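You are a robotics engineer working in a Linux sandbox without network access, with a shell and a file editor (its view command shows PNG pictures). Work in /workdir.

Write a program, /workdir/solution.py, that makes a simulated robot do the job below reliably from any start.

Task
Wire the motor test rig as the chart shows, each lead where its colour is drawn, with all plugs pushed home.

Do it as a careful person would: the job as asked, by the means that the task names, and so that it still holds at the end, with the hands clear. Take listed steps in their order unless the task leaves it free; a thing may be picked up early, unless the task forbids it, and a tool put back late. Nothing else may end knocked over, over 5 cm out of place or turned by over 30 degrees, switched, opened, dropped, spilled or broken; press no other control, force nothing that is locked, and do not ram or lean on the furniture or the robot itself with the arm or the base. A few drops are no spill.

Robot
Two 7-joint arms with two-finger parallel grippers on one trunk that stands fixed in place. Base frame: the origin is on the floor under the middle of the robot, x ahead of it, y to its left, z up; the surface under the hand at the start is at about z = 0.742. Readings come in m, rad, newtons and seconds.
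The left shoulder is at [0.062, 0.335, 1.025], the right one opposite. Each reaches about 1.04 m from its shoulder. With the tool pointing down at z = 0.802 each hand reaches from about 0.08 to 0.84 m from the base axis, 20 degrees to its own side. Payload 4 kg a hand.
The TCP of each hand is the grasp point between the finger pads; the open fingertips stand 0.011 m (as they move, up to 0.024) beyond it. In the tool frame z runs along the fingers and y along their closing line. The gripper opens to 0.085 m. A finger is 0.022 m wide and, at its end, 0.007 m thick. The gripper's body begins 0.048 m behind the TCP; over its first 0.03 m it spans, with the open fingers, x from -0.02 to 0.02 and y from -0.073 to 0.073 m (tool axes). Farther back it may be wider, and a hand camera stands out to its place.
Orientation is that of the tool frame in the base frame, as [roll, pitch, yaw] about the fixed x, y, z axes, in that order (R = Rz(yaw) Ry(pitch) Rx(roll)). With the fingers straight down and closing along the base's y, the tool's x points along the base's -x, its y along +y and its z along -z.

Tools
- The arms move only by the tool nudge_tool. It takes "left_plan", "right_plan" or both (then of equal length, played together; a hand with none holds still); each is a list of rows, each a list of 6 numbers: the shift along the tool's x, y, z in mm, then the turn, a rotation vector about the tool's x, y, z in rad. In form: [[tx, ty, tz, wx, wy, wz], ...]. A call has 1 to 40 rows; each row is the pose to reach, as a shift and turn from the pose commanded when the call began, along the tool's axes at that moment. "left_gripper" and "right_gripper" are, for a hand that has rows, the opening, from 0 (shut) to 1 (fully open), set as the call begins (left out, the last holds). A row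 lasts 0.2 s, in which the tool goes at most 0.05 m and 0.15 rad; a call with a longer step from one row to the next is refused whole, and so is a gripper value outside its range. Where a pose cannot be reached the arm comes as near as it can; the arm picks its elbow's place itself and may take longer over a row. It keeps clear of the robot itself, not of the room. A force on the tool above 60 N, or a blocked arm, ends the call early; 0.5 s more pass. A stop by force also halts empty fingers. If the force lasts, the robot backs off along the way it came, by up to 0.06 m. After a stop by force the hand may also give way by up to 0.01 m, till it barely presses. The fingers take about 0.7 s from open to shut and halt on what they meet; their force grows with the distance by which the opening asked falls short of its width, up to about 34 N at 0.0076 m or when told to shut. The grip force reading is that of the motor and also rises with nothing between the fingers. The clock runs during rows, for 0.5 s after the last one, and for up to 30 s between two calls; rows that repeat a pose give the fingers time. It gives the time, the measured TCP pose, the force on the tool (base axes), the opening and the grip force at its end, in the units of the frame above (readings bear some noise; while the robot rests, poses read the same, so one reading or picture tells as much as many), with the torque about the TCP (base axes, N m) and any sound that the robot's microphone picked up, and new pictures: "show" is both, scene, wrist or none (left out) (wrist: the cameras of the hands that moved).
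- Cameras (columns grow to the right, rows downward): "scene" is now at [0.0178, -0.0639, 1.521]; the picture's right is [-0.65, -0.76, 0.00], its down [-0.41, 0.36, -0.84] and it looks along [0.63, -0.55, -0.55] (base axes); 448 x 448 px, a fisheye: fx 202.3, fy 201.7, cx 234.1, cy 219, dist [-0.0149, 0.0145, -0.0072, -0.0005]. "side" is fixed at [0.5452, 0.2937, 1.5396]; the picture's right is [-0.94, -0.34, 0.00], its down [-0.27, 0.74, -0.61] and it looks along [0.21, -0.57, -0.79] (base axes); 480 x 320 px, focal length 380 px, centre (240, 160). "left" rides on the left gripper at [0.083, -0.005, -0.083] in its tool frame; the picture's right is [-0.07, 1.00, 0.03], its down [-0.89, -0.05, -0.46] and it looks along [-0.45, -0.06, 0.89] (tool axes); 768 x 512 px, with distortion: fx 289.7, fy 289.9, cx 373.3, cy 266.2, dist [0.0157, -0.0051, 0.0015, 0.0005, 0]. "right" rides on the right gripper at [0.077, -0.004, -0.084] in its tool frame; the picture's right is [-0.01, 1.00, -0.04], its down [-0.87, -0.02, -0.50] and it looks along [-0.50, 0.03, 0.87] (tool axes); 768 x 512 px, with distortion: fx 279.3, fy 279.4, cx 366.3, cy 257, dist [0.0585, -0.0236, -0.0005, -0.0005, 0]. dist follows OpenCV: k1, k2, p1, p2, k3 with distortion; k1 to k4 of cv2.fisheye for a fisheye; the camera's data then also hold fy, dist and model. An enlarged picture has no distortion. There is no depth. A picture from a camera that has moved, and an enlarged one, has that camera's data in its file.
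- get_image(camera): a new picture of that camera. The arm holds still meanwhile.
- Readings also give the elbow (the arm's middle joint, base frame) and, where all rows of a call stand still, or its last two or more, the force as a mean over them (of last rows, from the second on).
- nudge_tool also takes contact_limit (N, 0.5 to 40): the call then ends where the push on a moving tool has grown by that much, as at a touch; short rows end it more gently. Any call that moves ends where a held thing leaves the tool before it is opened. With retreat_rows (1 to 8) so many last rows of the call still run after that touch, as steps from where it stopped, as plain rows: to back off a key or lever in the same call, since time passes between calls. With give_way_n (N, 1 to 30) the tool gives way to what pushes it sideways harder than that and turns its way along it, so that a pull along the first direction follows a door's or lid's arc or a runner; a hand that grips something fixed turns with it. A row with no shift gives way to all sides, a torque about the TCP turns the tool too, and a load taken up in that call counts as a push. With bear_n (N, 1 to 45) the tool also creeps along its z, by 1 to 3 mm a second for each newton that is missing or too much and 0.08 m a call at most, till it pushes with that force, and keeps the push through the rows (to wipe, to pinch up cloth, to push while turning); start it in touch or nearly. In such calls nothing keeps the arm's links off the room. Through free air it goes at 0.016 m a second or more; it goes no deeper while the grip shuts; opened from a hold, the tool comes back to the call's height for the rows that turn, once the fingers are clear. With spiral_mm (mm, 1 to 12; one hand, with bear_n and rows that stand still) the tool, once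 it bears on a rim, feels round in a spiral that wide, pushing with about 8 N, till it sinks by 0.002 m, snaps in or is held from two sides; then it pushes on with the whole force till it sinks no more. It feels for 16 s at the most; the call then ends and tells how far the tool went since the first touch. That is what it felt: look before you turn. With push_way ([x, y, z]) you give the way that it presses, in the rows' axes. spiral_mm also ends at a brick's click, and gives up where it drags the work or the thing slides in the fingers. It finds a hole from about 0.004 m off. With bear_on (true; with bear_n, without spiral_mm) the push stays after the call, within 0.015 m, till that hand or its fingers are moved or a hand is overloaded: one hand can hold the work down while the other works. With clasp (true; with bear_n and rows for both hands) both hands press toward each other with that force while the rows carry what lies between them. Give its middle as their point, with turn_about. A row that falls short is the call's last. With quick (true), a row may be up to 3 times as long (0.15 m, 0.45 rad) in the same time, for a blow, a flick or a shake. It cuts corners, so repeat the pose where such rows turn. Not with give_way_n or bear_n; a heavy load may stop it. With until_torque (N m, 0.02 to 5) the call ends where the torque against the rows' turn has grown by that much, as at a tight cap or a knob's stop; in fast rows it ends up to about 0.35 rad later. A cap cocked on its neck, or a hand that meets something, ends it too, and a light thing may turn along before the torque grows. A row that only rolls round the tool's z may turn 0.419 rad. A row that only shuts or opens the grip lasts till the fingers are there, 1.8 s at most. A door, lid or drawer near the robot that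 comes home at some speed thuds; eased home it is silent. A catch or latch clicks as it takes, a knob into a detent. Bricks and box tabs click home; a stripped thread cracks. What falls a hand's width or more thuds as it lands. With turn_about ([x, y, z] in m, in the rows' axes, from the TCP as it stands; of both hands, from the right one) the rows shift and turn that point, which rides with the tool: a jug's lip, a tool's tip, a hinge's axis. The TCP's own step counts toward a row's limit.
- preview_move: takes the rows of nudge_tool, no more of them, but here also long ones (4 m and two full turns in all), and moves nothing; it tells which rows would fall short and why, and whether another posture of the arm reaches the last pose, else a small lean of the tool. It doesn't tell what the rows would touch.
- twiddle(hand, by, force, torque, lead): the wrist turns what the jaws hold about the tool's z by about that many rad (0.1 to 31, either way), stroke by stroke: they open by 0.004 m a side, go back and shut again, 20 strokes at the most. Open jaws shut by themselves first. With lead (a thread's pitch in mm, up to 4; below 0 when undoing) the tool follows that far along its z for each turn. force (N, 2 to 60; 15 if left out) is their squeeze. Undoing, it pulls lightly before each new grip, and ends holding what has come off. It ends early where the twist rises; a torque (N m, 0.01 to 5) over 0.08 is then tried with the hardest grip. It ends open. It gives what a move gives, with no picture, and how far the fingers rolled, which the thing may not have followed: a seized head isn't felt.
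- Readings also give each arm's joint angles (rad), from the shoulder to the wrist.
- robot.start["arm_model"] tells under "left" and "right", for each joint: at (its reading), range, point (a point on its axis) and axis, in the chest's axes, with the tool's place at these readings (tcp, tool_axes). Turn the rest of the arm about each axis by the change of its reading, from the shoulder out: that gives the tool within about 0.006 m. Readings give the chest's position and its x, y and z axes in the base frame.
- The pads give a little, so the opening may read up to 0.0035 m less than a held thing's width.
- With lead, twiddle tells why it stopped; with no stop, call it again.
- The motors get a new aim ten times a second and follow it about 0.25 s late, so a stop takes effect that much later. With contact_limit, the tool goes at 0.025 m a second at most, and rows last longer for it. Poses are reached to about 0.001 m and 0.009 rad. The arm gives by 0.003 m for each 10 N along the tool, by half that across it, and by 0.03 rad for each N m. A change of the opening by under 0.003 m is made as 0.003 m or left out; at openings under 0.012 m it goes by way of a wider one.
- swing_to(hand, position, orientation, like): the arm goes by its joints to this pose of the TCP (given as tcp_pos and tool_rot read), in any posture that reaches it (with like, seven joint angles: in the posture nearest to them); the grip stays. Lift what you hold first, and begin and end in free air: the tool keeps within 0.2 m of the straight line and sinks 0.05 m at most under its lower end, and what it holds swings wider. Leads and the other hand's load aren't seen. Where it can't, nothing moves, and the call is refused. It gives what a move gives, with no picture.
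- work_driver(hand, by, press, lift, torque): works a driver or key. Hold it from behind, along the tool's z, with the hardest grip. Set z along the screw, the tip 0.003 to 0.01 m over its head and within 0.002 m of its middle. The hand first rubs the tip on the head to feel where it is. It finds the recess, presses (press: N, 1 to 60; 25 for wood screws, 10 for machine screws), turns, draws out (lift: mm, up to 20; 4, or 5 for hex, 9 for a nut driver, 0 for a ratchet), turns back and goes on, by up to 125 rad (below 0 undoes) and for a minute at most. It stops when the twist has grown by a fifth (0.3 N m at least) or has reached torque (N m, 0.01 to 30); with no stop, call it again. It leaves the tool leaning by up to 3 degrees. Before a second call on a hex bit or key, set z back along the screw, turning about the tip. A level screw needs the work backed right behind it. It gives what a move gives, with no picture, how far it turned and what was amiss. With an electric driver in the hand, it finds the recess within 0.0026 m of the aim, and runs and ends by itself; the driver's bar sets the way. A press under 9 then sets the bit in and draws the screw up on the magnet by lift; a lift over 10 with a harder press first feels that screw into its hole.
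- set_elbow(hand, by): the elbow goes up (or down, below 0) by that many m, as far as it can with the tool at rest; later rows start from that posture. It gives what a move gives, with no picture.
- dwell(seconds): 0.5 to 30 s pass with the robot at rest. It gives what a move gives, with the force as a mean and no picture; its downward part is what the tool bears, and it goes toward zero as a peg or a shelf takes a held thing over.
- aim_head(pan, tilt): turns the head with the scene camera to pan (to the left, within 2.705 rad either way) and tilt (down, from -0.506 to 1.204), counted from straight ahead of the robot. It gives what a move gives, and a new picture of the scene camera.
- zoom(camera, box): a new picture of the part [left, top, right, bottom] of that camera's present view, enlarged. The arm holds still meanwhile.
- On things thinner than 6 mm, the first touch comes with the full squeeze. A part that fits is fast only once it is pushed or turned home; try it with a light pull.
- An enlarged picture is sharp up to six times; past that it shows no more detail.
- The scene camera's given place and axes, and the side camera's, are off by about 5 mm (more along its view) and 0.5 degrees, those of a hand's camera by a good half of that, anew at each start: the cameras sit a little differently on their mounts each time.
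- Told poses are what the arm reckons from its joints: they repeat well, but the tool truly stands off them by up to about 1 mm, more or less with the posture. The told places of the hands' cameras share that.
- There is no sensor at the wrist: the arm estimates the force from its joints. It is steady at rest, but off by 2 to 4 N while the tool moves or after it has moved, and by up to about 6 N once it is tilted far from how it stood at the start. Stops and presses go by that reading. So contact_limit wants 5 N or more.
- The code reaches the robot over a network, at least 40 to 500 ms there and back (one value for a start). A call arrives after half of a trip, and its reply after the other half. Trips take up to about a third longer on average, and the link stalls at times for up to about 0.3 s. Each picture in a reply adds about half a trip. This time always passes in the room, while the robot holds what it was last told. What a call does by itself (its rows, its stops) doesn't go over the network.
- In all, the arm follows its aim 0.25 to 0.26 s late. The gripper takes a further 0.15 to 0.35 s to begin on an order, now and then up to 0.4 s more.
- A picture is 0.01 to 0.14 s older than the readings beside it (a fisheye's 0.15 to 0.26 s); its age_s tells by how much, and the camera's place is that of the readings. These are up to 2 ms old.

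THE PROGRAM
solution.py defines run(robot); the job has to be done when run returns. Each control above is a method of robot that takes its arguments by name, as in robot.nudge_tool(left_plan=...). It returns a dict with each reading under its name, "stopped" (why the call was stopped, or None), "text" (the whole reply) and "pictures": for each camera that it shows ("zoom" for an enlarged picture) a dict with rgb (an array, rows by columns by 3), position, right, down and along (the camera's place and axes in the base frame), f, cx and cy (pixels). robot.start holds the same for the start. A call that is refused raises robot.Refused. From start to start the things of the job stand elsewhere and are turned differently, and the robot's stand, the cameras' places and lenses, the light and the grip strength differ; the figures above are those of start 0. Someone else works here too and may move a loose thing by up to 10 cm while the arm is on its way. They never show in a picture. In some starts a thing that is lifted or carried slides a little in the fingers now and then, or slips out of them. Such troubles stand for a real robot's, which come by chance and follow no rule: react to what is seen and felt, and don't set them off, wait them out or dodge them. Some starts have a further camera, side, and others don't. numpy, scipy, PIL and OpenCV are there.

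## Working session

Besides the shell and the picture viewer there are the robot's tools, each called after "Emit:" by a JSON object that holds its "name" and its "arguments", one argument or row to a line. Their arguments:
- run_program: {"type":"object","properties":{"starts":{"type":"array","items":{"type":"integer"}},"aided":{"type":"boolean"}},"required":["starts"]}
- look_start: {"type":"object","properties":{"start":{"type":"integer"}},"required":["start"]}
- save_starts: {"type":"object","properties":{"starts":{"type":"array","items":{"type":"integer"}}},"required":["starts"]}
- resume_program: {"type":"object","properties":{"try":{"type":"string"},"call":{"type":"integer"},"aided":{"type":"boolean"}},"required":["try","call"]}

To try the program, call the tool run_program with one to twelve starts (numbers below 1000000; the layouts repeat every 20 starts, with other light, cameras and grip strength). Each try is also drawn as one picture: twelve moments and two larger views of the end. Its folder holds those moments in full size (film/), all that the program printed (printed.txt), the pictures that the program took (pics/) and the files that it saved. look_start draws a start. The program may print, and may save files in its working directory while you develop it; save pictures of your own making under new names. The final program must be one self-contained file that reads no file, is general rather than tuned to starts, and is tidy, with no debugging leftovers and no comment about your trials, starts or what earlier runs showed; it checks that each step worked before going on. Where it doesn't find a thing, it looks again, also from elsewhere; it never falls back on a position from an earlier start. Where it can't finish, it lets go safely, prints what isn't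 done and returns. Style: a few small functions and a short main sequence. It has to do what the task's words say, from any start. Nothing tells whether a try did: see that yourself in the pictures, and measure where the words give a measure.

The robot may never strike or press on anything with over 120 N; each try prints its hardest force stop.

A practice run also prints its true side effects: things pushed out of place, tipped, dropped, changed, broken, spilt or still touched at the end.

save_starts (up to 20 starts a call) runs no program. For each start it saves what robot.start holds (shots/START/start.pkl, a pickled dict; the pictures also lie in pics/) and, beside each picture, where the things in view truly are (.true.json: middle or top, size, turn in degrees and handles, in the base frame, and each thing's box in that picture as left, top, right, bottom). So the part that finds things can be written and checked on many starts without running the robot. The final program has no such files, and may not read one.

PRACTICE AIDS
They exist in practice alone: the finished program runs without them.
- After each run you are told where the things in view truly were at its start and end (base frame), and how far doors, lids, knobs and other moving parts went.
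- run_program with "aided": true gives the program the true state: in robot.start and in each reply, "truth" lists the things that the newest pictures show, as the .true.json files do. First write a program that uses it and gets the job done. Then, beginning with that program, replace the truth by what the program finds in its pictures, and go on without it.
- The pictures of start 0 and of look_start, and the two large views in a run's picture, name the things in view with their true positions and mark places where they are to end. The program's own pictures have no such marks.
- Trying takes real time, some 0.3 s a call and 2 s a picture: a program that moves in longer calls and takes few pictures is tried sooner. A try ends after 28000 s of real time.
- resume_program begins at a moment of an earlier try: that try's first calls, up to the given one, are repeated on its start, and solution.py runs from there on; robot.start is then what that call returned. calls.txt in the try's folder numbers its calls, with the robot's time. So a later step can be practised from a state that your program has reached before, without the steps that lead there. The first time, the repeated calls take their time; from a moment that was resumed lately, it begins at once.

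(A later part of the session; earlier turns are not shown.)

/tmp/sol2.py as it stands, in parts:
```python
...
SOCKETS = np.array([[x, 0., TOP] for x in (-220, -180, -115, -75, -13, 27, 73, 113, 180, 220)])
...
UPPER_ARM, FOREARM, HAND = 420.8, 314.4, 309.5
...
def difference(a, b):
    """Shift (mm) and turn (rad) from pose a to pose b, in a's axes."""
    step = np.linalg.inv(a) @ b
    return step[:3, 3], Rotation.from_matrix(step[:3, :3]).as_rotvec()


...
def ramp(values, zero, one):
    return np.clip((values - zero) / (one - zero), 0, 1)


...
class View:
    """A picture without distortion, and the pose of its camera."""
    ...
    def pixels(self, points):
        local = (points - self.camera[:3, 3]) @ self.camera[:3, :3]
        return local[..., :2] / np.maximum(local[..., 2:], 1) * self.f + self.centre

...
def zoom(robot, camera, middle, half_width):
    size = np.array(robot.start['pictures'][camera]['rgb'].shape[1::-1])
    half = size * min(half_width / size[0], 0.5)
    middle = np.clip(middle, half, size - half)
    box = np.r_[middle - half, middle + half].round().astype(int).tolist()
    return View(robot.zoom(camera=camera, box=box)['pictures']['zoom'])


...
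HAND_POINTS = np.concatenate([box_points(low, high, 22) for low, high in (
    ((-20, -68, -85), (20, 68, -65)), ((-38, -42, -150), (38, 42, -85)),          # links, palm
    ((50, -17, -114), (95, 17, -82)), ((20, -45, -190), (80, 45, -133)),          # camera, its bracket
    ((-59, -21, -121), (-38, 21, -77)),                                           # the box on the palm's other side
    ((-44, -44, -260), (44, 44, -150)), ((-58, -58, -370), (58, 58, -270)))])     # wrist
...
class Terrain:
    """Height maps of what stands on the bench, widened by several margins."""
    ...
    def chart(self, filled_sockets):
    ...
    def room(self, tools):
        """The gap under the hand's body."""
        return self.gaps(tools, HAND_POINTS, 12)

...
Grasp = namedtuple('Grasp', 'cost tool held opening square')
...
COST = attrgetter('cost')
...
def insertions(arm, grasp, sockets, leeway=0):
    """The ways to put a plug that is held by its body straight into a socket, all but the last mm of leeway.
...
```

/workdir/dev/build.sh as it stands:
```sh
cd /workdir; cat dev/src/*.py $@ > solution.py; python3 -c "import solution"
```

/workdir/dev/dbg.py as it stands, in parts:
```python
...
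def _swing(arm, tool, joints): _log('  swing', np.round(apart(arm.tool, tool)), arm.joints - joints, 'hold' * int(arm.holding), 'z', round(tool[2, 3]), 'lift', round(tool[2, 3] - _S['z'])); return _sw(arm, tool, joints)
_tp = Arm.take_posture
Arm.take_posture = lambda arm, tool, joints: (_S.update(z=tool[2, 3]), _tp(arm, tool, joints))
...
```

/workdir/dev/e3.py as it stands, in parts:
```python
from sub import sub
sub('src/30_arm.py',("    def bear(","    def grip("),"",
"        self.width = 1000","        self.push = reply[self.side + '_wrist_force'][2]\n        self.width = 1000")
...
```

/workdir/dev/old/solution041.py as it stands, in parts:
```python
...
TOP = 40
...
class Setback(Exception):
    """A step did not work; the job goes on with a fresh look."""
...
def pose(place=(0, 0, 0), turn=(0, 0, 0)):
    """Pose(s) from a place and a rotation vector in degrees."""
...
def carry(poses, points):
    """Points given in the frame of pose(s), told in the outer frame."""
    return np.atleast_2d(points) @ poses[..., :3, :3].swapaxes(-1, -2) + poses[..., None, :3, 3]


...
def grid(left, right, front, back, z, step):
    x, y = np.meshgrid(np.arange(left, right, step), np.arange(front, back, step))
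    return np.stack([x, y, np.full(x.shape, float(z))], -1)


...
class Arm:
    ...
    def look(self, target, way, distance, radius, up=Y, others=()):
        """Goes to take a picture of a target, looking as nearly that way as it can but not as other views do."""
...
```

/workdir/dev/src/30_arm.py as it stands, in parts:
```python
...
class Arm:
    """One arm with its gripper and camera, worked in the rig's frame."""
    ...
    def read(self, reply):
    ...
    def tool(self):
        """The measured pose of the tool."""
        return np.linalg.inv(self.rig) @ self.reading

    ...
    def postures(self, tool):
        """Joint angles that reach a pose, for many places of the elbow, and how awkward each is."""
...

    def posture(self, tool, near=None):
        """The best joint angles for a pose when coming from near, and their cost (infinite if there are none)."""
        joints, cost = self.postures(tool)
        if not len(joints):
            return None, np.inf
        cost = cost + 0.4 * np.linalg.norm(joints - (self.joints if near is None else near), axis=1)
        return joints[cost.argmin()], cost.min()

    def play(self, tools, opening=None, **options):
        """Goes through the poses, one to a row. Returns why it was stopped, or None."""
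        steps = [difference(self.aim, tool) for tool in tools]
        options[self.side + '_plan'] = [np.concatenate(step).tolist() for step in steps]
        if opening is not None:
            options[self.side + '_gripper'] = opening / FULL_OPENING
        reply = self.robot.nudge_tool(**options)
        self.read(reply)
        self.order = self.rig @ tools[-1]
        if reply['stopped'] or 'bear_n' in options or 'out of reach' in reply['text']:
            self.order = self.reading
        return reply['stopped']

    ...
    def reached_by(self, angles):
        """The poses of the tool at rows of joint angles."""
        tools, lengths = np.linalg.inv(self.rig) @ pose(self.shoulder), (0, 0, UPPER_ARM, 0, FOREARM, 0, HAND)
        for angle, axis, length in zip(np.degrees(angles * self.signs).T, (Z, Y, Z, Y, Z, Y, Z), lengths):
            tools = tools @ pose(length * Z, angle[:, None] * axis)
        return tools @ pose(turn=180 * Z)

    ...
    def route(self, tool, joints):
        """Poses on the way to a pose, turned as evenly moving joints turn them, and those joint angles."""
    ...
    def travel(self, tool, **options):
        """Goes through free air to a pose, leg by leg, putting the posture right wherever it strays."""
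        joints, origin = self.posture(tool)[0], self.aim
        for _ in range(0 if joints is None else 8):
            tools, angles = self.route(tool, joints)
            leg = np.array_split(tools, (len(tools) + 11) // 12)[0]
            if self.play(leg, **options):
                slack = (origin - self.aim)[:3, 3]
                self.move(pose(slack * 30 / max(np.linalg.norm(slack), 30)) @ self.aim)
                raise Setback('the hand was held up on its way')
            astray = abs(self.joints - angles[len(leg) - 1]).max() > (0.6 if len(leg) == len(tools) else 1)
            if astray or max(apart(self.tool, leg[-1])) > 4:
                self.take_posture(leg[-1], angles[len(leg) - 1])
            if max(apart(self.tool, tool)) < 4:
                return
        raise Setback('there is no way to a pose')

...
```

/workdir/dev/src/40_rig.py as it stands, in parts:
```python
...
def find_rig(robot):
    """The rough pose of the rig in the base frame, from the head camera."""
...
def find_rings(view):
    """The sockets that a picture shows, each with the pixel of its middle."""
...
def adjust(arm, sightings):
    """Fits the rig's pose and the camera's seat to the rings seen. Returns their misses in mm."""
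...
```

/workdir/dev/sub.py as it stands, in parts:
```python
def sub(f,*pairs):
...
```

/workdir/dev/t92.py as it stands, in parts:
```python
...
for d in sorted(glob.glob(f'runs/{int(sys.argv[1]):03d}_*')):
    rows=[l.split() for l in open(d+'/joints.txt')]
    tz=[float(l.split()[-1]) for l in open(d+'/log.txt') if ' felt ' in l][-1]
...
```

View /workdir/view/a.png

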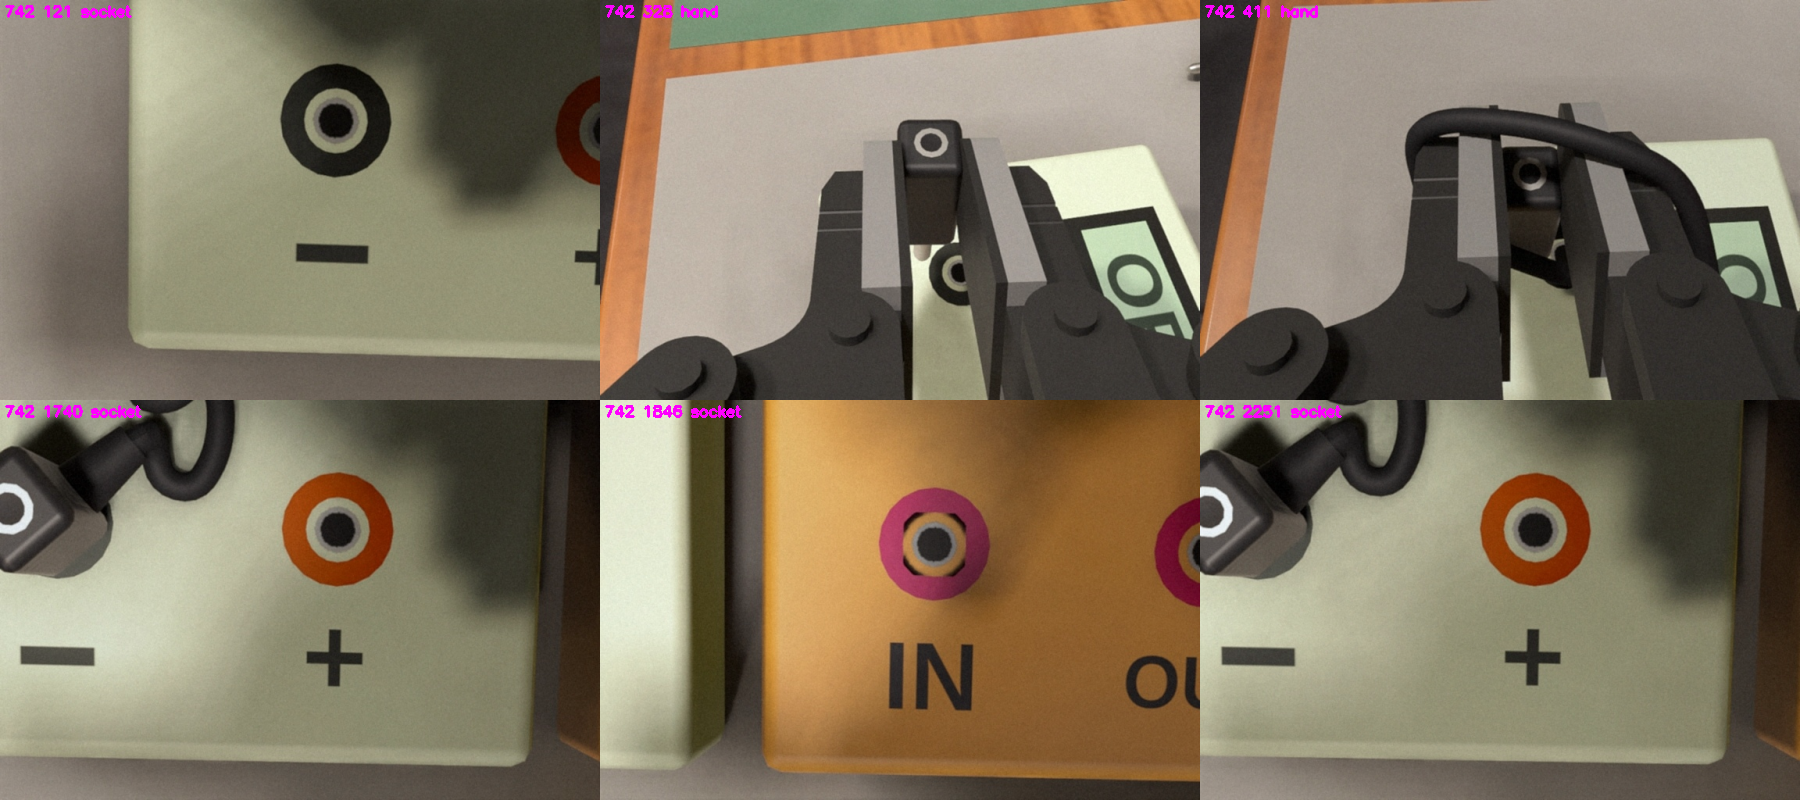

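```bash
cd /workdir/dev; cat src/20_view.py; sed -n '/^def socket_pixel\|^def sight\|^def find_hole\|^def holes/,$p' src/40_rig.py | head -5; grep -n "^def " src/40_rig.py; cat ev.py | head -30
```

```text
# ---------------------------------------------------------------- pictures

def logs(rgb):
    """Log colours, in which light and shade only add."""
    return np.log(np.asarray(rgb, np.float32) + 8)


def ramp(values, zero, one):
    return np.clip((values - zero) / (one - zero), 0, 1)


def grid(left, right, front, back, z, step):
    x, y = np.meshgrid(np.arange(left, right, step), np.arange(front, back, step))
    return np.stack([x, y, np.full(x.shape, float(z))], -1)


class View:
    """A picture without distortion, and the pose of its camera."""

    def __init__(self, picture):
        self.rgb, self.f = picture['rgb'], picture['f']
        self.centre = np.array([picture['cx'], picture['cy']]) - 0.5
        self.camera = facing(1000 * picture['position'], picture['along'], picture['right'])

    def pixels(self, points):
        local = (points - self.camera[:3, 3]) @ self.camera[:3, :3]
        return local[..., :2] / np.maximum(local[..., 2:], 1) * self.f + self.centre

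    def colours(self, points):
        """The colours seen at a 2-d array of points."""
        return cv2.remap(self.rgb, self.pixels(points).astype(np.float32), None, cv2.INTER_LINEAR,
                         borderMode=cv2.BORDER_REPLICATE)

    def shows(self, points, margin=0):
        at = self.pixels(points)
        return ((at >= margin) & (at < np.array(self.rgb.shape[1::-1]) - margin)).all(-1)


def zoom(robot, camera, middle, half_width):
    size = np.array(robot.start['pictures'][camera]['rgb'].shape[1::-1])
    half = size * min(half_width / size[0], 0.5)
    middle = np.clip(middle, half, size - half)
    box = np.r_[middle - half, middle + half].round().astype(int).tolist()
    return View(robot.zoom(camera=camera, box=box)['pictures']['zoom'])


def head_view(robot, pan, tilt, half_angle):
    lens = robot.aim_head(pan=float(pan), tilt=float(tilt))['pictures']['scene']
    robot.dwell(seconds=0.5)
    return zoom(robot, 'scene', [lens['cx'], lens['cy']], lens['f'] * half_angle)


3:def tints(rgb):
10:def match_modules(view, frames, background):
27:def find_rig(robot):
38:def line_inks(view, drawing):
48:def read_chart(robot, rig):
62:def ring_strength(view, area):
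72:def find_rings(view):
87:def adjust(arm, sightings):
102:def calibrate(arm):
from data import *
import sys,re
def events(run):
    f=open(f'/workdir/runs/{run}/ev.pkl','rb')
    while True:
        try: yield pickle.load(f)
        except EOFError: return
def lines(run): return [(int(m[1]),m[2]) for l in open(f'/workdir/runs/{run}/log.txt') if (m:=re.match(r'\[(\d+) \d+s\] *(.*)',l))]
def outcome(L,n):
    o=[]
    for k,l in L:
        if k<=n: continue
        if l.startswith(('INSPECT','SURVEY')): break
        if l.startswith('picked'): o.append('w'+l.split()[2])
        if 'left the tool' in l: o.append('LOST')
        if l.startswith('SETBACK'): o.append('!'+'.'.join(l.split('<')[0].split()[-2:]))
        if l.startswith('laid'): o.append('laid')
        if l.startswith('PRESS'): o.append('P'+':'.join(l.split()[1:]))
    return ' '.join(o)
def grasp_tile(e,g,text,n=200,r=45,vi=0):
    v=unpack(e['views'][vi]); P=e['plug'][0]; im=crop(v,P[:3,3],[P],f"{e['n']} {COLOURS[e['plug'][1]][:3]} f{e['plug'][2]:.2f}"+(f" c{g.cost:.1f} o{g.opening:.0f}" if g else ''),n,r)
    c=v.pixels(P[:3,3]); k=n/2/(v.f*r/np.linalg.norm(v.camera[:3,3]-P[:3,3]))
    if g:
        for s in (-1,1):
            q=carry(g.tool,[[x,s*(g.opening/2+y),23] for x,y in ((-11,0),(11,0),(11,6.5),(-11,6.5))])
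            cv2.polylines(im,[np.int32((v.pixels(q)-c)*k+n/2)],True,(255,0,255),1,cv2.LINE_AA)
    cv2.rectangle(im,(0,n-15),(n,n),(0,0,0),-1); cv2.putText(im,text,(2,n-4),0,0.4,(255,255,255),1)
    return im
def tiles(run,keep=lambda t,g:True,**k):
    L=lines(run)
```

```bash
cd /workdir/dev; awk '/^def read_chart/{f=1} f' src/40_rig.py | awk '/^def /{n++} n>1'
```

```text
def ring_strength(view, area):
    """How much each spot of a level grid of 0.5 mm looks like the middle of a socket's ring."""
    image = logs(view.colours(area))
    radius = np.hypot(*np.mgrid[-22:23, -22:23]) / 2
    bands = [np.clip(half + 0.25 - abs(radius - middle), 0, 0.5)
             for middle, half in ((3.4, 0.4), (5, 0.5), (7, 0.6), (8.8, 0.6))]
    gap, inner, outer, beyond = (cv2.filter2D(image, -1, band / band.sum()) for band in bands)
    return np.sqrt(np.maximum(((inner - gap) * (outer - beyond)).sum(-1), 0))


def find_rings(view):
    """The sockets that a picture shows, each with the pixel of its middle."""
    patches = {i: socket + grid(-34, 34, -34, 34, 0, 0.5) for i, socket in enumerate(SOCKETS) if view.shows(socket, 40)}
    strengths = {i: ring_strength(view, patch) for i, patch in patches.items()}
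    together = sum(cv2.dilate(np.sqrt(s), np.ones((9, 3))) for s in strengths.values()) + np.zeros((136, 136))
    row, column = np.unravel_index(together.argmax(), together.shape)
    near = np.hypot(*(np.indices(together.shape) - [[[row]], [[column]]])) < 12
    rings = []
    for i, strength in strengths.items():
        weight = np.maximum(strength * near - 0.7 * strength[near].max(), 0)
        if strength[near].max() > 0.2:
            rings.append((SOCKETS[i], view.pixels((patches[i] * weight[..., None]).sum((0, 1)) / weight.sum())))
    return rings


def adjust(arm, sightings):
    """Fits the rig's pose and the camera's seat to the rings seen. Returns their misses in mm."""
    start = arm.rig

    def misses(x):
        arm.rig, arm.mount = start @ pose(x[:3], x[3] * Z), pose(x[4:7], x[7:])
        result = [x[4:7] / 10, x[7:]]
        for view, told, rings in sightings:
            view.camera = np.linalg.inv(arm.rig) @ told @ arm.mount
            result += [(view.pixels(socket) - pixel) * 250 / view.f for socket, pixel in rings]
        return np.concatenate(result)

    return abs(misses(least_squares(misses, np.zeros(10), loss='soft_l1', f_scale=0.4).x)[6:])


def calibrate(arm):
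    """Looks at the sockets from several sides, to learn just where the rig stands and how the camera sits."""
    near = np.clip(carry(np.linalg.inv(arm.rig), arm.shoulder)[0, 0], -150, 150)
    sightings = []
    for x, way, up in ((-140, -Z, Y), (140, -Z, Y), (near, -X - Z, X), (near, 0.7 * Y - Z, X), (near, 0.6 * Y - Z, Y),
                       (near, X - Z, -X), (near, 0.3 * Y - Z, -X - Y)):
        with suppress(Setback):
            view = arm.look(np.array([x, 0, TOP]), way, 240, 95, up)
            sightings.append((view, arm.rig @ view.camera @ np.linalg.inv(arm.mount), find_rings(view)))
            misses = adjust(arm, sightings)
    if len(sightings) < 3 or len(misses) < 24 or np.median(misses) > 0.7:
        raise Setback('the sockets were not made out')
    mat = arm.look(np.array([near, 210, 0]), 0.3 * Y - Z, 280, 110)
    arm.grey = np.median(mat.colours(grid(near - 150, near + 150, 140, 280, 0, 5)), (0, 1))
```

```bash
cd /workdir/dev; sed -n 27,36p src/40_rig.py; sed -n 48,52p src/40_rig.py; head -12 data.py; cat > cal.py <<'E'
import sys,glob,os,json,numpy as np,cv2
exec(''.join(open(f).read() for f in sorted(glob.glob('/workdir/dev/src/*.py'))))
np.set_printoptions(precision=2,suppress=True,linewidth=220)
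def load(f):
    j={k:np.array(v) if isinstance(v,list) else v for k,v in json.load(open(f)).items()}
    j['rgb']=cv2.imread(f[:-4]+'png')[...,::-1].copy(); return View(j)
def groups(run):
    fs=sorted(glob.glob(f'/workdir/runs/{run}/pics/*zoom.json'), key=lambda f:int(os.path.basename(f).split('_')[0]))
    zs=[int(l.split()[0]) for l in open(f'/workdir/runs/{run}/calls.txt') if l.split()[3]=='zoom']
    G=[[]]
    for f,n,p in zip(fs[2:],zs[2:],zs[1:]):
        if n-p>10 and len(G[-1])>3 or len(G[-1])==8: G.append([])
        G[-1].append(f)
        if len(G)>2: break
    return fs[:2],G[:2]
def rough(head):
    global head_view
    head_view=lambda *a: load(head[0])
    class R: start={'head pan, tilt':[0,0]}
    return find_rig(R)
class A: pass
E
cat > t93.py <<'E'
from cal import *
import cal
run=sys.argv[1]
head,G=groups(run); rig=cal.rough(head)
yaw=lambda r: np.degrees(np.arctan2(r[1,0],r[0,0]))
print(rig[:3,3],yaw(rig)); T=[]
for g in G:
    arm=A(); arm.rig=rig; arm.mount=np.eye(4); S=[]
    for f in g[:-1]:
        v=load(f); told=v.camera; v.camera=np.linalg.inv(arm.rig)@told@arm.mount
        exp=v.pixels(SOCKETS)
        S.append((v,told,find_rings(v))); m=adjust(arm,S)
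        print(os.path.basename(f),[int(s[0]) for s,_ in S[-1][2]],arm.rig[:3,3],round(yaw(arm.rig),2),*[x*k for x,k in zip(difference(np.eye(4),arm.mount),(1,57.3))],np.median(m).round(2) if len(m) else '')
        im=v.rgb[...,::-1].copy()
        for p in exp: cv2.drawMarker(im,np.int32(p),(0,255,0),0,14,2)
        for _,p in S[-1][2]: cv2.circle(im,np.int32(p),22,(255,0,255),2)
        if g is G[int(sys.argv[2])]: T.append(cv2.resize(im,(480,320),interpolation=cv2.INTER_AREA))
    print(np.hypot(*m.reshape(-1,2).T).round(1))
T+= [0*T[0]]*(8-len(T))
cv2.imwrite('/workdir/view/a.png',np.vstack([np.hstack(T[:4]),np.hstack(T[4:])]))
E
python3 t93.py 044_start742 1
```

```text
def find_rig(robot):
    """The rough pose of the rig in the base frame, from the head camera."""
    frames = pose([550, 0, ROUGH_TABLE_HEIGHT], np.outer(range(-170, -9, 2), Z))
    for least, tilt in ((0.65, 0.85), (0.45, 1)):
        for pan in (0, -0.6, 0.6):
            rig, fit = match_modules(head_view(robot, pan, tilt, 0.72), frames, 140)
            if fit > least:
                return rig
    raise Setback('the rig is not in sight')

def read_chart(robot, rig):
    """The colour of the lead for each socket. The chart draws the modules to scale, with a line from each socket."""
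    for aside, up in ((0, 130), (100, 180), (-100, 180), (0, 60)):
        x, y, z = carry(rig, [aside, 470, up])[0] - 1000 * robot.start['pictures']['scene']['position']
        view = head_view(robot, np.arctan2(y, x), np.arctan2(-z, np.hypot(x, y)), 0.29)
from lib import *
import pickle,glob
from mont import mont
def unpack(d):
    if d is None: return None
    v=View.__new__(View); v.rgb=cv2.imdecode(d['png'],1); v.f=d['f']; v.centre=d['centre']; v.camera=d['camera']; return v
def bgr(i): return np.ascontiguousarray(i[...,::-1])
def datasets(pat='0[01][09]_*'):
    for f in sorted(glob.glob(f'/workdir/runs/{pat}/data.pkl')):
        D=pickle.load(open(f,'rb')); D['name']=f.split('/')[-2].split('start')[1]; yield D
def mosaic(views,step=1.5):
    G=grid(-460,440,-40,340,6,step); im=np.zeros(G.shape,np.uint8); best=np.full(G.shape[:2],1e9)
[ 534.98 -329.9   742.  ] -100.0
019_zoom.json [-220, -180, -115, -75] [ 560.11 -340.1   734.41] -100.61 [ 0. -0. -0.] [ 0.01 -0.27 -0.07] 0.76
022_zoom.json [73, 113, 180, 220] [ 569.65 -341.47  734.21] -98.26 [ 2.72 -1.59 -3.23] [ 0.3   0.22 -2.37] 0.18
026_zoom.json [-220, -180, -115] [ 561.85 -348.5   735.88] -98.25 [12.11 -0.55 -4.75] [-1.04  0.17 -2.96] 0.16
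028_zoom.json [-220, -180, -115] [ 568.38 -347.92  730.84] -98.08 [ 8.03 -3.44  0.46] [-0.1   0.25 -2.45] 0.57
032_zoom.json [-220, -180, -115, -75, -13] [ 568.36 -342.21  733.53] -100.29 [ 1.83  7.07 -3.59] [ 0.62 -0.12 -0.35] 0.33
036_zoom.json [-220, -180, -115, -75, -13, 27] [ 570.17 -341.92  731.39] -100.56 [ 0.2   3.56 -2.39] [ 0.05 -0.02 -0.24] 0.14
047_zoom.json [-220, -180, -115, -75] [ 570.07 -341.85  731.5 ] -100.56 [ 0.25  3.57 -2.39] [ 0.04 -0.03 -0.25] 0.13
[15.1 14.  12.8 15.   0.3  0.1  0.2  0.3  0.4  0.3  0.4  0.1  0.2  0.3  0.5  0.5  0.3  0.3  0.1  0.5  0.4  0.3  0.2  0.1  0.1  0.2  0.1  0.1  0.1]
077_zoom.json [-220, -180, -115, -75, -13] [ 563.46 -344.78  737.96] -99.21 [-0.  0. -0.] [-0.   -0.07 -0.01] 0.22
079_zoom.json [27, 73, 113, 180, 220] [ 569.35 -344.89  737.33] -98.31 [-0.41 -2.78 -0.81] [ 0.17  0.03 -1.35] 0.7
083_zoom.json [-75, -13, 27, 73, 113] [ 564.28 -344.16  737.13] -98.44 [-4.14  1.32  0.12] [-0.02  0.93 -1.79] 0.52
088_zoom.json [27, 73, 113] [ 567.23 -341.9   730.86] -98.47 [-6.79 -1.85  5.61] [ 0.04  0.87 -1.94] 0.37
094_zoom.json [-13, 27, 73, 113, 180] [ 567.59 -341.63  731.43] -98.47 [-7.52 -1.06  5.15] [ 0.09  0.92 -1.88] 0.33
099_zoom.json [27, 73, 113, 180, 220] [ 567.82 -341.16  730.99] -98.47 [-9.12 -0.45  5.34] [ 0.16  1.23 -1.93] 0.43
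101_zoom.json [-13, 27, 73, 113, 180] [ 567.91 -340.95  731.2 ] -98.46 [-8.79 -0.75  5.55] [ 0.07  1.13 -2.16] 0.36
[4.5 3.1 2.3 1.9 3.3 1.4 1.4 1.6 1.8 2.1 0.6 0.5 0.4 0.3 0.2 0.3 0.4 0.5 1.  0.6 0.4 0.4 1.5 0.9 0.6 0.5 0.5 0.6 1.  0.8 0.5 0.3 0.1]
```

View /workdir/view/a.png

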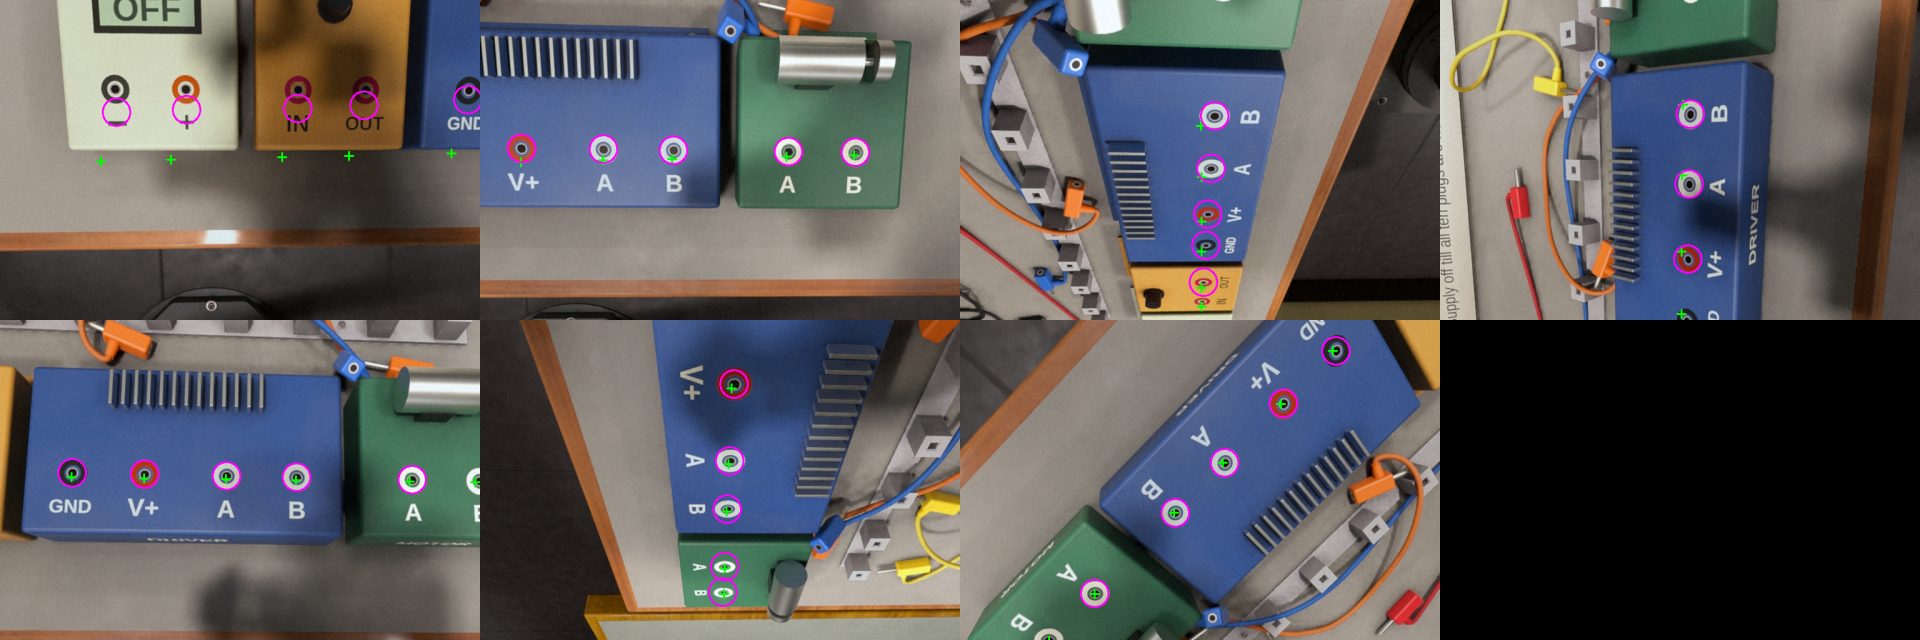

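```bash
cd /workdir/dev; cat sub.py | head -20; nproc; python3 - <<'E'
from sub import sub
sub('src/40_rig.py',
"socket + grid(-34, 34, -34, 34, 0, 0.5)","socket + grid(-42, 42, -64, 64, 0, 0.5)",
"np.zeros((136, 136))","np.zeros((256, 168))",
('def adjust(arm, sightings):','    mat = arm.look('),
'''def adjust(arm, views):
    """Fits the rig's pose and the camera's seat to the rings in some views. Returns their misses in mm."""
    start = arm.rig
    sightings = [(view, start @ view.camera @ np.linalg.inv(arm.mount), find_rings(view)) for view in views]

    def misses(x):
        arm.rig, arm.mount = start @ pose(x[:3], x[3] * Z), pose(x[4:7], x[7:])
        result = [x[4:7] / 10, x[7:]]
        for view, told, rings in sightings:
            view.camera = np.linalg.inv(arm.rig) @ told @ arm.mount
            result += [(view.pixels(socket) - pixel) * 250 / view.f for socket, pixel in rings]
        return np.concatenate(result)

    return abs(misses(least_squares(misses, np.zeros(10), loss='soft_l1', f_scale=0.4).x)[6:])


def calibrate(arm):
    """Looks at the sockets from several sides, to learn just where the rig stands and how the camera sits."""
    near = np.clip(carry(np.linalg.inv(arm.rig), arm.shoulder)[0, 0], -150, 150)
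    views = []
    for x, way, up in ((-140, -Z, Y), (140, -Z, Y), (near, -X - Z, X), (near, 0.7 * Y - Z, X), (near, 0.6 * Y - Z, Y),
                       (near, X - Z, -X), (near, 0.3 * Y - Z, -X - Y)):
        with suppress(Setback):
            views.append(arm.look(np.array([x, 0, TOP]), way, 240, 95, up))
            misses = adjust(arm, views)
    if len(views) < 3 or len(misses) < 24 or np.median(misses) > 0.7:
        raise Setback('the sockets were not made out')
''')
E
sed -n '/^def calibrate/,$p' src/40_rig.py | tail -7
cat > t94.py <<'E'
import os; os.environ['OMP_NUM_THREADS']=os.environ['OPENBLAS_NUM_THREADS']='1'
from cal import *
import cal,pickle,time,importlib.util
cv2.setNumThreads(1)
sp=importlib.util.spec_from_file_location('old','/workdir/dev/old/solution041.py'); O=importlib.util.module_from_spec(sp); sp.loader.exec_module(O)
def new(g,rig):
    arm=A(); arm.rig=rig; arm.mount=np.eye(4); V=[]
    for f in g[:-1]:
        v=load(f); v.camera=np.linalg.inv(arm.rig)@v.camera@arm.mount; V.append(v); m=adjust(arm,V)
    return arm.rig,arm.mount,m
def old(g,rig):
    arm=A(); arm.rig=rig; arm.mount=np.eye(4); S=[]
    for f in g[:-1]:
        v=load(f); told=v.camera; v.camera=np.linalg.inv(arm.rig)@told@arm.mount
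        S.append((v,told,O.find_rings(v))); m=O.adjust(arm,S)
    return arm.rig,arm.mount,m
def job(run):
    try:
        head,G=groups(run); rig=cal.rough(head)
        return run,rig,[(old(g,rig),new(g,rig)) for g in G]
    except Exception as e: return None
if __name__=='__main__':
    from multiprocessing import Pool
    runs={}
    for d in sorted(glob.glob('/workdir/runs/0[2-4]*_start*')):
        if len(glob.glob(d+'/pics/*zoom.json'))>19: runs[d.split('start')[1]]=os.path.basename(d)
    R=[r for r in Pool(os.cpu_count()).map(job,list(runs.values()),1) if r]; print(len(runs),len(R))
    pickle.dump(R,open('cal.pkl','wb'))
E
time timeout 570 python3 t94.py
```

```text
def sub(f,*pairs):
    p='/workdir/dev/'+f; s=open(p).read()
    for a,b in zip(pairs[::2],pairs[1::2]):
        if isinstance(a,tuple):
            i=s.index(a[0]); j=s.index(a[1],i) if a[1] else len(s); s=s[:i]+b+s[j:]
        else:
            assert s.count(a)==1,(s.count(a),a); s=s.replace(a,b)
    open(p,'w').write(s)
2
            misses = adjust(arm, views)
    if len(views) < 3 or len(misses) < 24 or np.median(misses) > 0.7:
        raise Setback('the sockets were not made out')
    mat = arm.look(np.array([near, 210, 0]), 0.3 * Y - Z, 280, 110)
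    arm.grey = np.median(mat.colours(grid(near - 150, near + 150, 140, 280, 0, 5)), (0, 1))


86 86
real	6m26.421s
user	12m7.005s
sys	0m30.509s
```

```bash
cd /workdir/dev; cat > t95.py <<'E'
from cal import *
import pickle
R=pickle.load(open('cal.pkl','rb'))
E=[];M=[];D=[]
for run,rig,res in R:
    ends=lambda r: carry(r,SOCKETS[[0,9]])
    lr=[abs(ends(res[0][k][0])-ends(res[1][k][0])).max() for k in (0,1)]
    e=carry(np.linalg.inv(rig),ends(res[1][1][0]))-SOCKETS[[0,9]]; E.append(e)
    st=[[ (np.median(r[k][2]),np.percentile(r[k][2],85),len(r[k][2])) for r in res] for k in (0,1)]; M.append(st); D.append(lr)
    ch=max(abs(ends(r[0][0])-ends(r[1][0])).max() for r in res)
    if ch>0.8 or max(lr)>3 or np.array(st)[1,:,1].max()>0.8: print(run,'LR',np.round(lr,1),'change',round(ch,1),'rough',e.mean(0).round(),'old',np.array(st[0]).ravel(),'new',np.array(st[1]).ravel())
E=np.array(E).reshape(-1,3); print('rough',E.min(0),E.max(0),E.std(0))
M=np.array(M); print('new med/p85/n',np.percentile(M[:,1].reshape(-1,3),(0,5,50,95,100),axis=0).T); print('LR',np.percentile(D,(50,90,100),axis=0).T)
E
python3 t95.py
```

```text
024_start200 LR [1.1 1.1] change 0.0 rough [-3. 23.  1.] old [ 0.2   0.92 58.    0.07  0.23 64.  ] new [ 0.21  0.91 58.    0.05  0.2  64.  ]
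037_start513 LR [2.3 1.1] change 1.3 rough [-2. 32. -1.] old [ 0.18  0.38 60.    0.09  0.2  64.  ] new [ 0.14  0.26 60.    0.08  0.19 64.  ]
044_start710 LR [1.9 1.9] change 0.0 rough [-4. 10.  8.] old [ 0.06  0.15 60.    0.14  1.05 70.  ] new [ 0.05  0.11 60.    0.14  1.04 68.  ]
044_start742 LR [10.1  1.4] change 11.3 rough [  5.  38. -11.] old [ 0.13  0.43 58.    0.36  1.52 66.  ] new [ 0.15  0.23 60.    0.19  0.42 64.  ]
rough [-15.33  -7.77 -11.23] [18.68 39.93  7.75] [5.86 9.16 5.73]
new med/p85/n [[ 0.03  0.05  0.1   0.23  0.37]
 [ 0.07  0.12  0.25  0.63  1.04]
 [50.   56.   60.   68.   72.  ]]
LR [[ 0.81  1.41 10.12]
 [ 0.8   1.33  2.15]]
```

```bash
cd /workdir/dev; python3 - <<'E'
from sub import sub
sub('src/40_rig.py',"grid(-42, 42, -64","grid(-36, 36, -64","(256, 168)","(256, 144)")
E
awk -F'[][ ]' '$2>=205 && $2<=226' ../runs/044_start722/log.txt | cut -c1-190; cat > t96.py <<'E'
from cal import *
import pickle
def setup(d):
    s=d.split('start')[1]; st=pickle.load(open('/workdir/shots/702/start.pkl','rb'))
    class R: start=st
    T=Terrain(); arms=[Arm(R,x,T) for x in ('left','right')]
    f=open(d+'/ev.pkl','rb'); n=0
    while n<4:
        e=pickle.load(f)
        if e['kind']=='cal': arms[e['side']=='right'].rig=e['rig']; n+=1
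    rows=[l.split() for l in open(d+'/joints.txt')]
    return arms,rows
def put(arm,r):
    v=np.array(r[4:42],float).reshape(2,19)[int(arm.side=='right')]
    arm.reading=pose(1000*v[:3]); arm.reading[:3,:3]=Rotation.from_euler('xyz',v[3:6]).as_matrix(); arm.order=arm.reading; arm.joints=v[12:]
if __name__=='__main__':
    arms,rows=setup('/workdir/runs/044_start722'); a=arms[1]
    for r in rows:
        if 215<=int(r[0])<=224:
            put(a,r); print(r[0],r[2],a.tool[:3,3].round(),a.tool[:3,2],a.joints,'room',round(a.terrain.room(a.tool)),r[42].split('/')[-1])
E
python3 t96.py
```

```text
[205 440s]   scan [-184.  222.   11.] black 0.93 | blue 0.68 | black 0.17
[205 440s] INSPECT right black 0.93 at [-188.1  213.     6.8] pin [ 0.7  0.7 -0. ] sl [-0.7  0.7 -0.1]  moved 11
[205 440s]  plan 2.8 grasp 0.9 o20 sq1 slant -53.7 z [ 0.4  0.4 -0.8] socket 4 [0. 1.]
[215 466s]  picked w 11.9 miss [-0.6  0.   1.3] F [-1.   2.2 -2.9]
[217 470s]  in hand 0.72 d [-0.1 -0.4  0. ] tip(plug axes) [-0.4 -0.5  0.1] slant -53.7 -52.8 w 11.9
[220 485s]   play {'contact_limit': 14}  OUT at [-72.9 -22.6 223.8] d [-11.4  -3.3  13.2] F [-4.2  2.5 -1.8] w 11.9
[221 486s]   play {'contact_limit': 14}  OUT at [-73.7 -20.8 233.3] d [ -0.7   1.8 -52.6] F [-5.  -0.7  0.5] w 11.9
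[221 486s]   swing [41. 15.] [ 0.1 -0.1 -0.   0.7 -0.4 -0.5 -0.5] hold z 273 lift 62
[222 486s]   REFUSED swing_to it found no way there; nothing moved
[224 488s]   play {'contact_limit': 14}  OUT at [-72.8 -21.1 222.2] d [-47.3 -12.3  49.1] F [-5.   0.6  0.9] w 11.9
[225 489s]   play {'contact_limit': 14}  OUT at [-73.5 -20.8 224.8] d [ -0.7   0.3 -13.7] F [-3.3  0.7  1. ] w 11.9
[225 489s]   swing [61. 52.] [ 0.7  0.3  0.2  0.6 -1.7 -0.4 -0.8] hold z 189 lift 16
[226 489s]   REFUSED swing_to it found no way there; nothing moved
215 nudge_tool [-203.  200.   52.] [ 0.43  0.39 -0.82] [ 0.46  1.36  0.12  0.47 -2.62 -1.28 -1.49] room 63 move
216 nudge_tool [-203.  199.  126.] [ 0.43  0.39 -0.82] [ 0.45  1.28  0.09  0.41 -2.61 -1.4  -1.41] room 137 move
218 nudge_tool [-152.   84.  190.] [0.82 0.55 0.14] [ 0.89  1.45  0.54  0.94 -2.12 -1.6  -1.57] room -87 travel
219 nudge_tool [-98. -30. 250.] [0.06 0.69 0.72] [ 1.16  1.76  0.78  1.97 -1.62 -1.58 -2.06] room -61 travel
220 nudge_tool [-73. -23. 224.] [-0.2   0.96  0.22] [ 1.02  1.63  0.85  2.53 -0.84 -1.73 -2.35] room 66 travel
221 nudge_tool [-74. -21. 233.] [-0.2   0.95  0.23] [ 0.76  1.41  0.56  2.53 -0.77 -2.05 -2.03] room 73 move
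223 nudge_tool [-74. -22. 223.] [-0.2   0.95  0.22] [ 0.78  1.45  0.56  2.52 -0.8  -2.04 -2.06] room 64 move
224 nudge_tool [-73. -21. 222.] [-0.2   0.96  0.21] [ 0.76  1.43  0.55  2.53 -0.77 -2.05 -2.04] room 69 travel
```

```bash
cd /workdir/dev; cat > t97.py <<'E'
from t96 import *
n=0; out=[]; up=[]; chosen={}
for d in sorted(glob.glob(f'/workdir/runs/{sys.argv[1] if len(sys.argv)>1 else "044"}_*')):
    arms,rows=setup(d); segs=[]
    for p,r in zip(rows,rows[1:]):
        if 'travel' in r[42]:
            key=r[42].split('travel')[0].split('/')[-2]
            if segs and segs[-1][1] is p and segs[-1][2]==key and int(r[0])-int(p[0])<(3 if 'take_posture' in r[42] else 2): segs[-1][1]=r
            else: segs.append([p,r,key])
    for p,r,key in segs:
        if int(r[0])<13: continue
        mv=abs(np.array(r[4:42],float)-np.array(p[4:42],float)).reshape(2,19)[:,12:].max(1)
        if mv.min()>0.05: continue
        a=arms[mv.argmax()]; put(a,r); goal=a.tool; put(a,p)
        j=a.arrival(goal) if hasattr(a,'arrival') else a.posture(goal)[0]
        if j is None: continue
        tools,ang=a.route(goal,j); room=a.terrain.room(tools); n+=1; up.append(tools[:,2,2].max())
        low=carry(tools,HAND_POINTS)[...,2].min(); chosen[d,p[0]]=j
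        if room.min()<0 or up[-1]>0.35:
            i=room.argmin(); w=carry(tools[i],-HAND*Z)[0]
            out.append(f"{d[-3:]} {p[0]}-{r[0]} {key} {a.side[0]} room {room.min():.0f} low {low:.0f} up {up[-1]:.2f} wrist {w.round()} ends {a.terrain.room(a.tool):.0f} {room[-1]:.0f} dq {(j-a.joints)[4:].round(1)}")
print(n,len(out),np.percentile(up,(50,90,99,100))); print(*out[:30],sep='\n')
E
python3 t97.py
```

```text
1792 1 [-0.88 -0.45 -0.06  0.27]
742 140-141 look r room -78 low 172 up -0.89 wrist [-15. 192. 421.] ends 160 -78 dq [-0.3  0.3 -0.2]
```

```bash
cd /workdir/dev; awk -F'[][ ]' '$2>=227 && $2<=246' ../runs/044_start722/log.txt | cut -c1-150; cat > t98.py <<'E'
from t96 import *
arms,rows=setup('/workdir/runs/044_start722'); a=arms[1]
f=open('/workdir/runs/044_start722/ev.pkl','rb')
while True:
    e=pickle.load(f)
    if e['kind']=='plan': g=Grasp(*e['grasp'])
    if e['kind']=='hand' and e['n']==217: break
put(a,next(r for r in rows if r[0]=='216')); a.terrain.chart([0])
held=e['plug'][0]
plan=min(insertions(a,g._replace(held=held),[4],leeway=4),key=COST)
goal=pose(60*Z)@plan.seated@np.linalg.inv(held); print(goal[:3,3],goal[:3,2],a.joints,a.limits[:,1])
J,c=a.postures(goal); c=c+0.4*np.linalg.norm(J-a.joints,axis=1)
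for i in np.argsort(c)[[0,1,2,4,6,8,10,14]]:
    t,_=a.route(goal,J[i]); print(J[i],c[i].round(2),'room',a.terrain.room(t).min().round(),'up',t[:,2,2].max().round(2),'unreach',sum(not len(a.postures(x)[0]) for x in t))
if hasattr(a,'arrival'): print(a.arrival(goal))
E
python3 t98.py; for r in 038 039 044; do grep -c REFUSED ../runs/${r}_*/log.txt | sed 's/.*start//; s/.log.txt//' | tr '\n' ' '; echo; done
```

```text
[228 491s]   play {'contact_limit': 14}  OUT at [-71.9 -19.9 220.2] d [-48.4 -12.2  49.7] F [-4.2  1.4  0.2] w 11.9
[228 491s]   swing [70. 54.] [ 0.7  0.3  0.2  0.6 -1.7 -0.4 -0.8] hold z 170 lift 0
[229 491s]   REFUSED swing_to it found no way there; nothing moved
[230 492s]   play {'contact_limit': 14}  OUT at [-72.3 -18.7 218.9] d [-49.2 -11.5  49.2] F [-3.5  2.2  0. ] w 11.9
[230 492s]   swing [71. 55.] [ 0.7  0.3  0.2  0.6 -1.7 -0.4 -0.8] hold z 170 lift 0
[231 492s]   REFUSED swing_to it found no way there; nothing moved
[232 493s]   play {'contact_limit': 14}  OUT at [-72.3 -17.2 217.2] d [-49.  -10.4  48. ] F [-2.8  1.3  0.7] w 11.9
[232 493s]   swing [69. 55.] [ 0.7  0.3  0.2  0.6 -1.7 -0.4 -0.8] hold z 169 lift 0
[233 493s]   REFUSED swing_to it found no way there; nothing moved
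[234 494s]   play {'contact_limit': 14}  OUT at [-71.9 -16.8 216.6] d [-48.6 -10.7  48.2] F [-2.5  1.2  0.4] w 11.9
[234 494s]   swing [69. 55.] [ 0.7  0.3  0.2  0.6 -1.7 -0.4 -0.8] hold z 168 lift 0
[235 494s]   REFUSED swing_to it found no way there; nothing moved
[235 494s] SETBACK there is no way to a pose < wire_all wire try_plug attempt advance insert travel
[237 503s]   swing [1. 0.] [ 0.3 -0.6 -0.2 -0.2 -1.2 -0.1  1.3] hold z 226 lift 70
[238 503s]   REFUSED swing_to it found no way there; nothing moved
[245 518s]  laid [-73.2 170.6   7.2] pin [-0.9  0.3 -0. ]
[245 518s]  left [-73.2 170.6   7.2]
[  8.95   1.12 136.31] [-0.8  -0.03 -0.6 ] [ 0.45  1.28  0.09  0.41 -2.61 -1.4  -1.41] [3.05 2.2  3.05 2.53 3.05 2.04 3.05]
[-0.39  0.91  0.19  1.51  2.15 -1.4  -0.64] 2.03 room -167.0 up 0.8 unreach 0
[-0.51  0.9   0.    1.51  2.26 -1.31 -0.71] 2.06 room -148.0 up 0.76 unreach 0
[-0.29  0.93  0.38  1.51  2.04 -1.5  -0.58] 2.06 room -192.0 up 0.83 unreach 0
[-0.62  0.91 -0.19  1.51 -0.77  1.22  2.35] 2.1 room 46.0 up -0.46 unreach 0
[-0.62  0.91 -0.19  1.51  2.38 -1.22 -0.79] 2.13 room -114.0 up 0.73 unreach 0
[-0.72  0.93 -0.38  1.51 -0.63  1.14  2.25] 2.16 room 48.0 up -0.48 unreach 0
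[-0.72  0.93 -0.38  1.51  2.51 -1.14 -0.89] 2.26 room -95.0 up 0.69 unreach 0
[-0.82  0.97 -0.55  1.51  2.65 -1.08 -1.  ] 2.44 room -83.0 up 0.66 unreach 0
500:0 502:1 504:3 506:1 508:1 511:0 514:9 515:7 516:0 517:0 524:2 535:8 
515:6 600:6 601:1 603:4 604:10 605:0 607:2 609:8 610:1 612:0 614:13 619:0 
702:0 710:1 711:1 712:0 713:10 714:7 722:7 742:4 
```

```bash
cd /workdir/dev; grep -n "posture(" src/*.py | cut -c1-140; python3 - <<'E'
from sub import sub
sub('src/30_arm.py',
('    def posture(self, tool, near=None):','    def play('),
'''    def posture(self, tool):
        """The best joint angles to go to for a pose, and their cost (infinite if there are none).

        Those are dear that turn the hand upward on the way, since the wrist then dips toward the bench.
        """
        joints, cost = self.postures(tool)
        if not len(joints):
            return None, np.inf
        upward = self.reached_by((self.joints + joints) / 2)[:, 2, 2]
        cost = cost + 0.4 * np.linalg.norm(joints - self.joints, axis=1) + 4 * ramp(upward, -0.1, 0.4)
        return joints[cost.argmin()], cost.min()

''',
'''            leg = np.array_split(tools, (len(tools) + 11) // 12)[0]
''','''            leg = np.array_split(tools, (len(tools) + 11) // 12)[0]
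            gaps = self.terrain.gaps(np.array([self.aim, *tools]), HAND_POINTS, 1)
            if gaps.min() < min(gaps[0], gaps[-1], 0) - 5:
                break
''')
E
python3 t97.py; sed -i 's/if hasattr(a,.arrival.): print(a.arrival(goal))/print(a.posture(goal))/' t98.py; python3 t98.py | tail -1; grep -h -A3 "passed its limit" ../runs/044_*/log.txt | grep pushed | cut -c1-220
```

```text
src/30_arm.py:70:    def posture(self, tool, near=None):
src/30_arm.py:123:    def take_posture(self, tool, joints):
src/30_arm.py:150:        joints, origin = self.posture(tool)[0], self.aim
src/30_arm.py:160:                self.take_posture(leg[-1], angles[len(leg) - 1])
src/70_hands.py:87:    return [(costs[i] + 0.8 * arm.posture(tools[i])[1] + 0.2 * reach_cost(arm, tools[i]), tools[i])
src/70_hands.py:123:        arm.travel(min(tools, key=lambda tool: arm.posture(tool)[1]), contact_limit=SNAG)
1792 1 [-0.88 -0.46 -0.06  0.14]
742 140-141 look r room -78 low 172 up -0.89 wrist [-15. 192. 421.] ends 160 -78 dq [-0.3  0.3 -0.2]
(array([-0.51,  0.9 ,  0.  ,  1.51, -0.89,  1.31,  2.43]), np.float64(2.0916994080017686))
[160 350s]   pushed -0.0 F 0.2 True 1:6.6 5:6.6 7:6.5 10:6.4 12:6.0 15:5.6 17:5.3 20:5.0 21:4.8 25:4.4 26:4.2 29:3.8 0:-0.0*
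[810 1636s]   pushed 0.1 F -0.1 True 1:5.3 4:5.5 7:5.4 9:5.4 12:5.2 15:4.9 18:4.8 20:4.0 23:3.6 -0:0.1*
[900 1799s]   pushed -0.2 F 2.1 True 2:5.7 5:5.7 9:5.7 12:5.6 15:5.6 18:5.1 19:4.7 22:4.4 26:4.0 2:-0.2*
[750 1516s]   pushed -0.2 F 2.3 True 2:5.9 5:6.0 7:5.8 10:5.7 13:5.5 16:5.5 19:5.3 21:5.2 24:4.9 27:4.2 28:4.2 31:3.8 2:-0.2*
```

```bash
cd /workdir/dev; cat > t99.py <<'E'
from t96 import *
rng=np.random.default_rng(1); n=0; bad=[]; up=[]
for d in sorted(glob.glob('/workdir/runs/044_*')):
    arms,rows=setup(d)
    for k,a in enumerate(arms):
        ends=[r for p,r,q in zip(rows,rows[1:],rows[2:]) if 'travel' in r[42] and ('travel' not in q[42] or int(q[0])>int(r[0])+1) and int(r[0])>12
              and abs(np.array(r[4:42],float)-np.array(p[4:42],float)).reshape(2,19)[k,12:].max()>0.05]
        w=np.array([0.2 if 'look' in r[42] else 1 for r in ends])
        for _ in range(min(len(ends),200)):
            p,r=(ends[i] for i in rng.choice(len(ends),2,p=w/w.sum())); put(a,r); goal=a.tool; put(a,p)
            j=a.posture(goal)[0]
            if j is None: continue
            tools,_=a.route(goal,j); gaps=a.terrain.gaps(np.array([a.aim,*tools]),HAND_POINTS,1); n+=1; up.append(tools[:,2,2].max())
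            key=lambda r:r[42].split('travel')[0].split('/')[-2]
            if gaps.min()<min(gaps[0],gaps[-1],0)-5: bad.append(f"{d[-3:]} {a.side} {p[0]} {key(p)} -> {r[0]} {key(r)} {gaps.min():.0f} up {up[-1]:.2f} wrist {carry(tools[gaps.argmin()-1],-HAND*Z)[0].round()}")
print(n,len(bad),np.percentile(up,(50,90,99,100))); print(*bad[:15],sep='\n')
E
python3 t99.py
```

```text
1442 0 [-0.88 -0.33 -0.04  0.09]
```

```bash
cd /workdir; sh dev/build.sh; cp solution.py dev/old/solution045.py; rm -rf dev/old/src045; cp -r dev/src dev/old/src045; diff dev/old/solution041.py solution.py | grep -c '^[<>]'; awk 'length>120' solution.py | wc -l; sh dev/build.sh dev/dbg.py
```

```text
31
0
```

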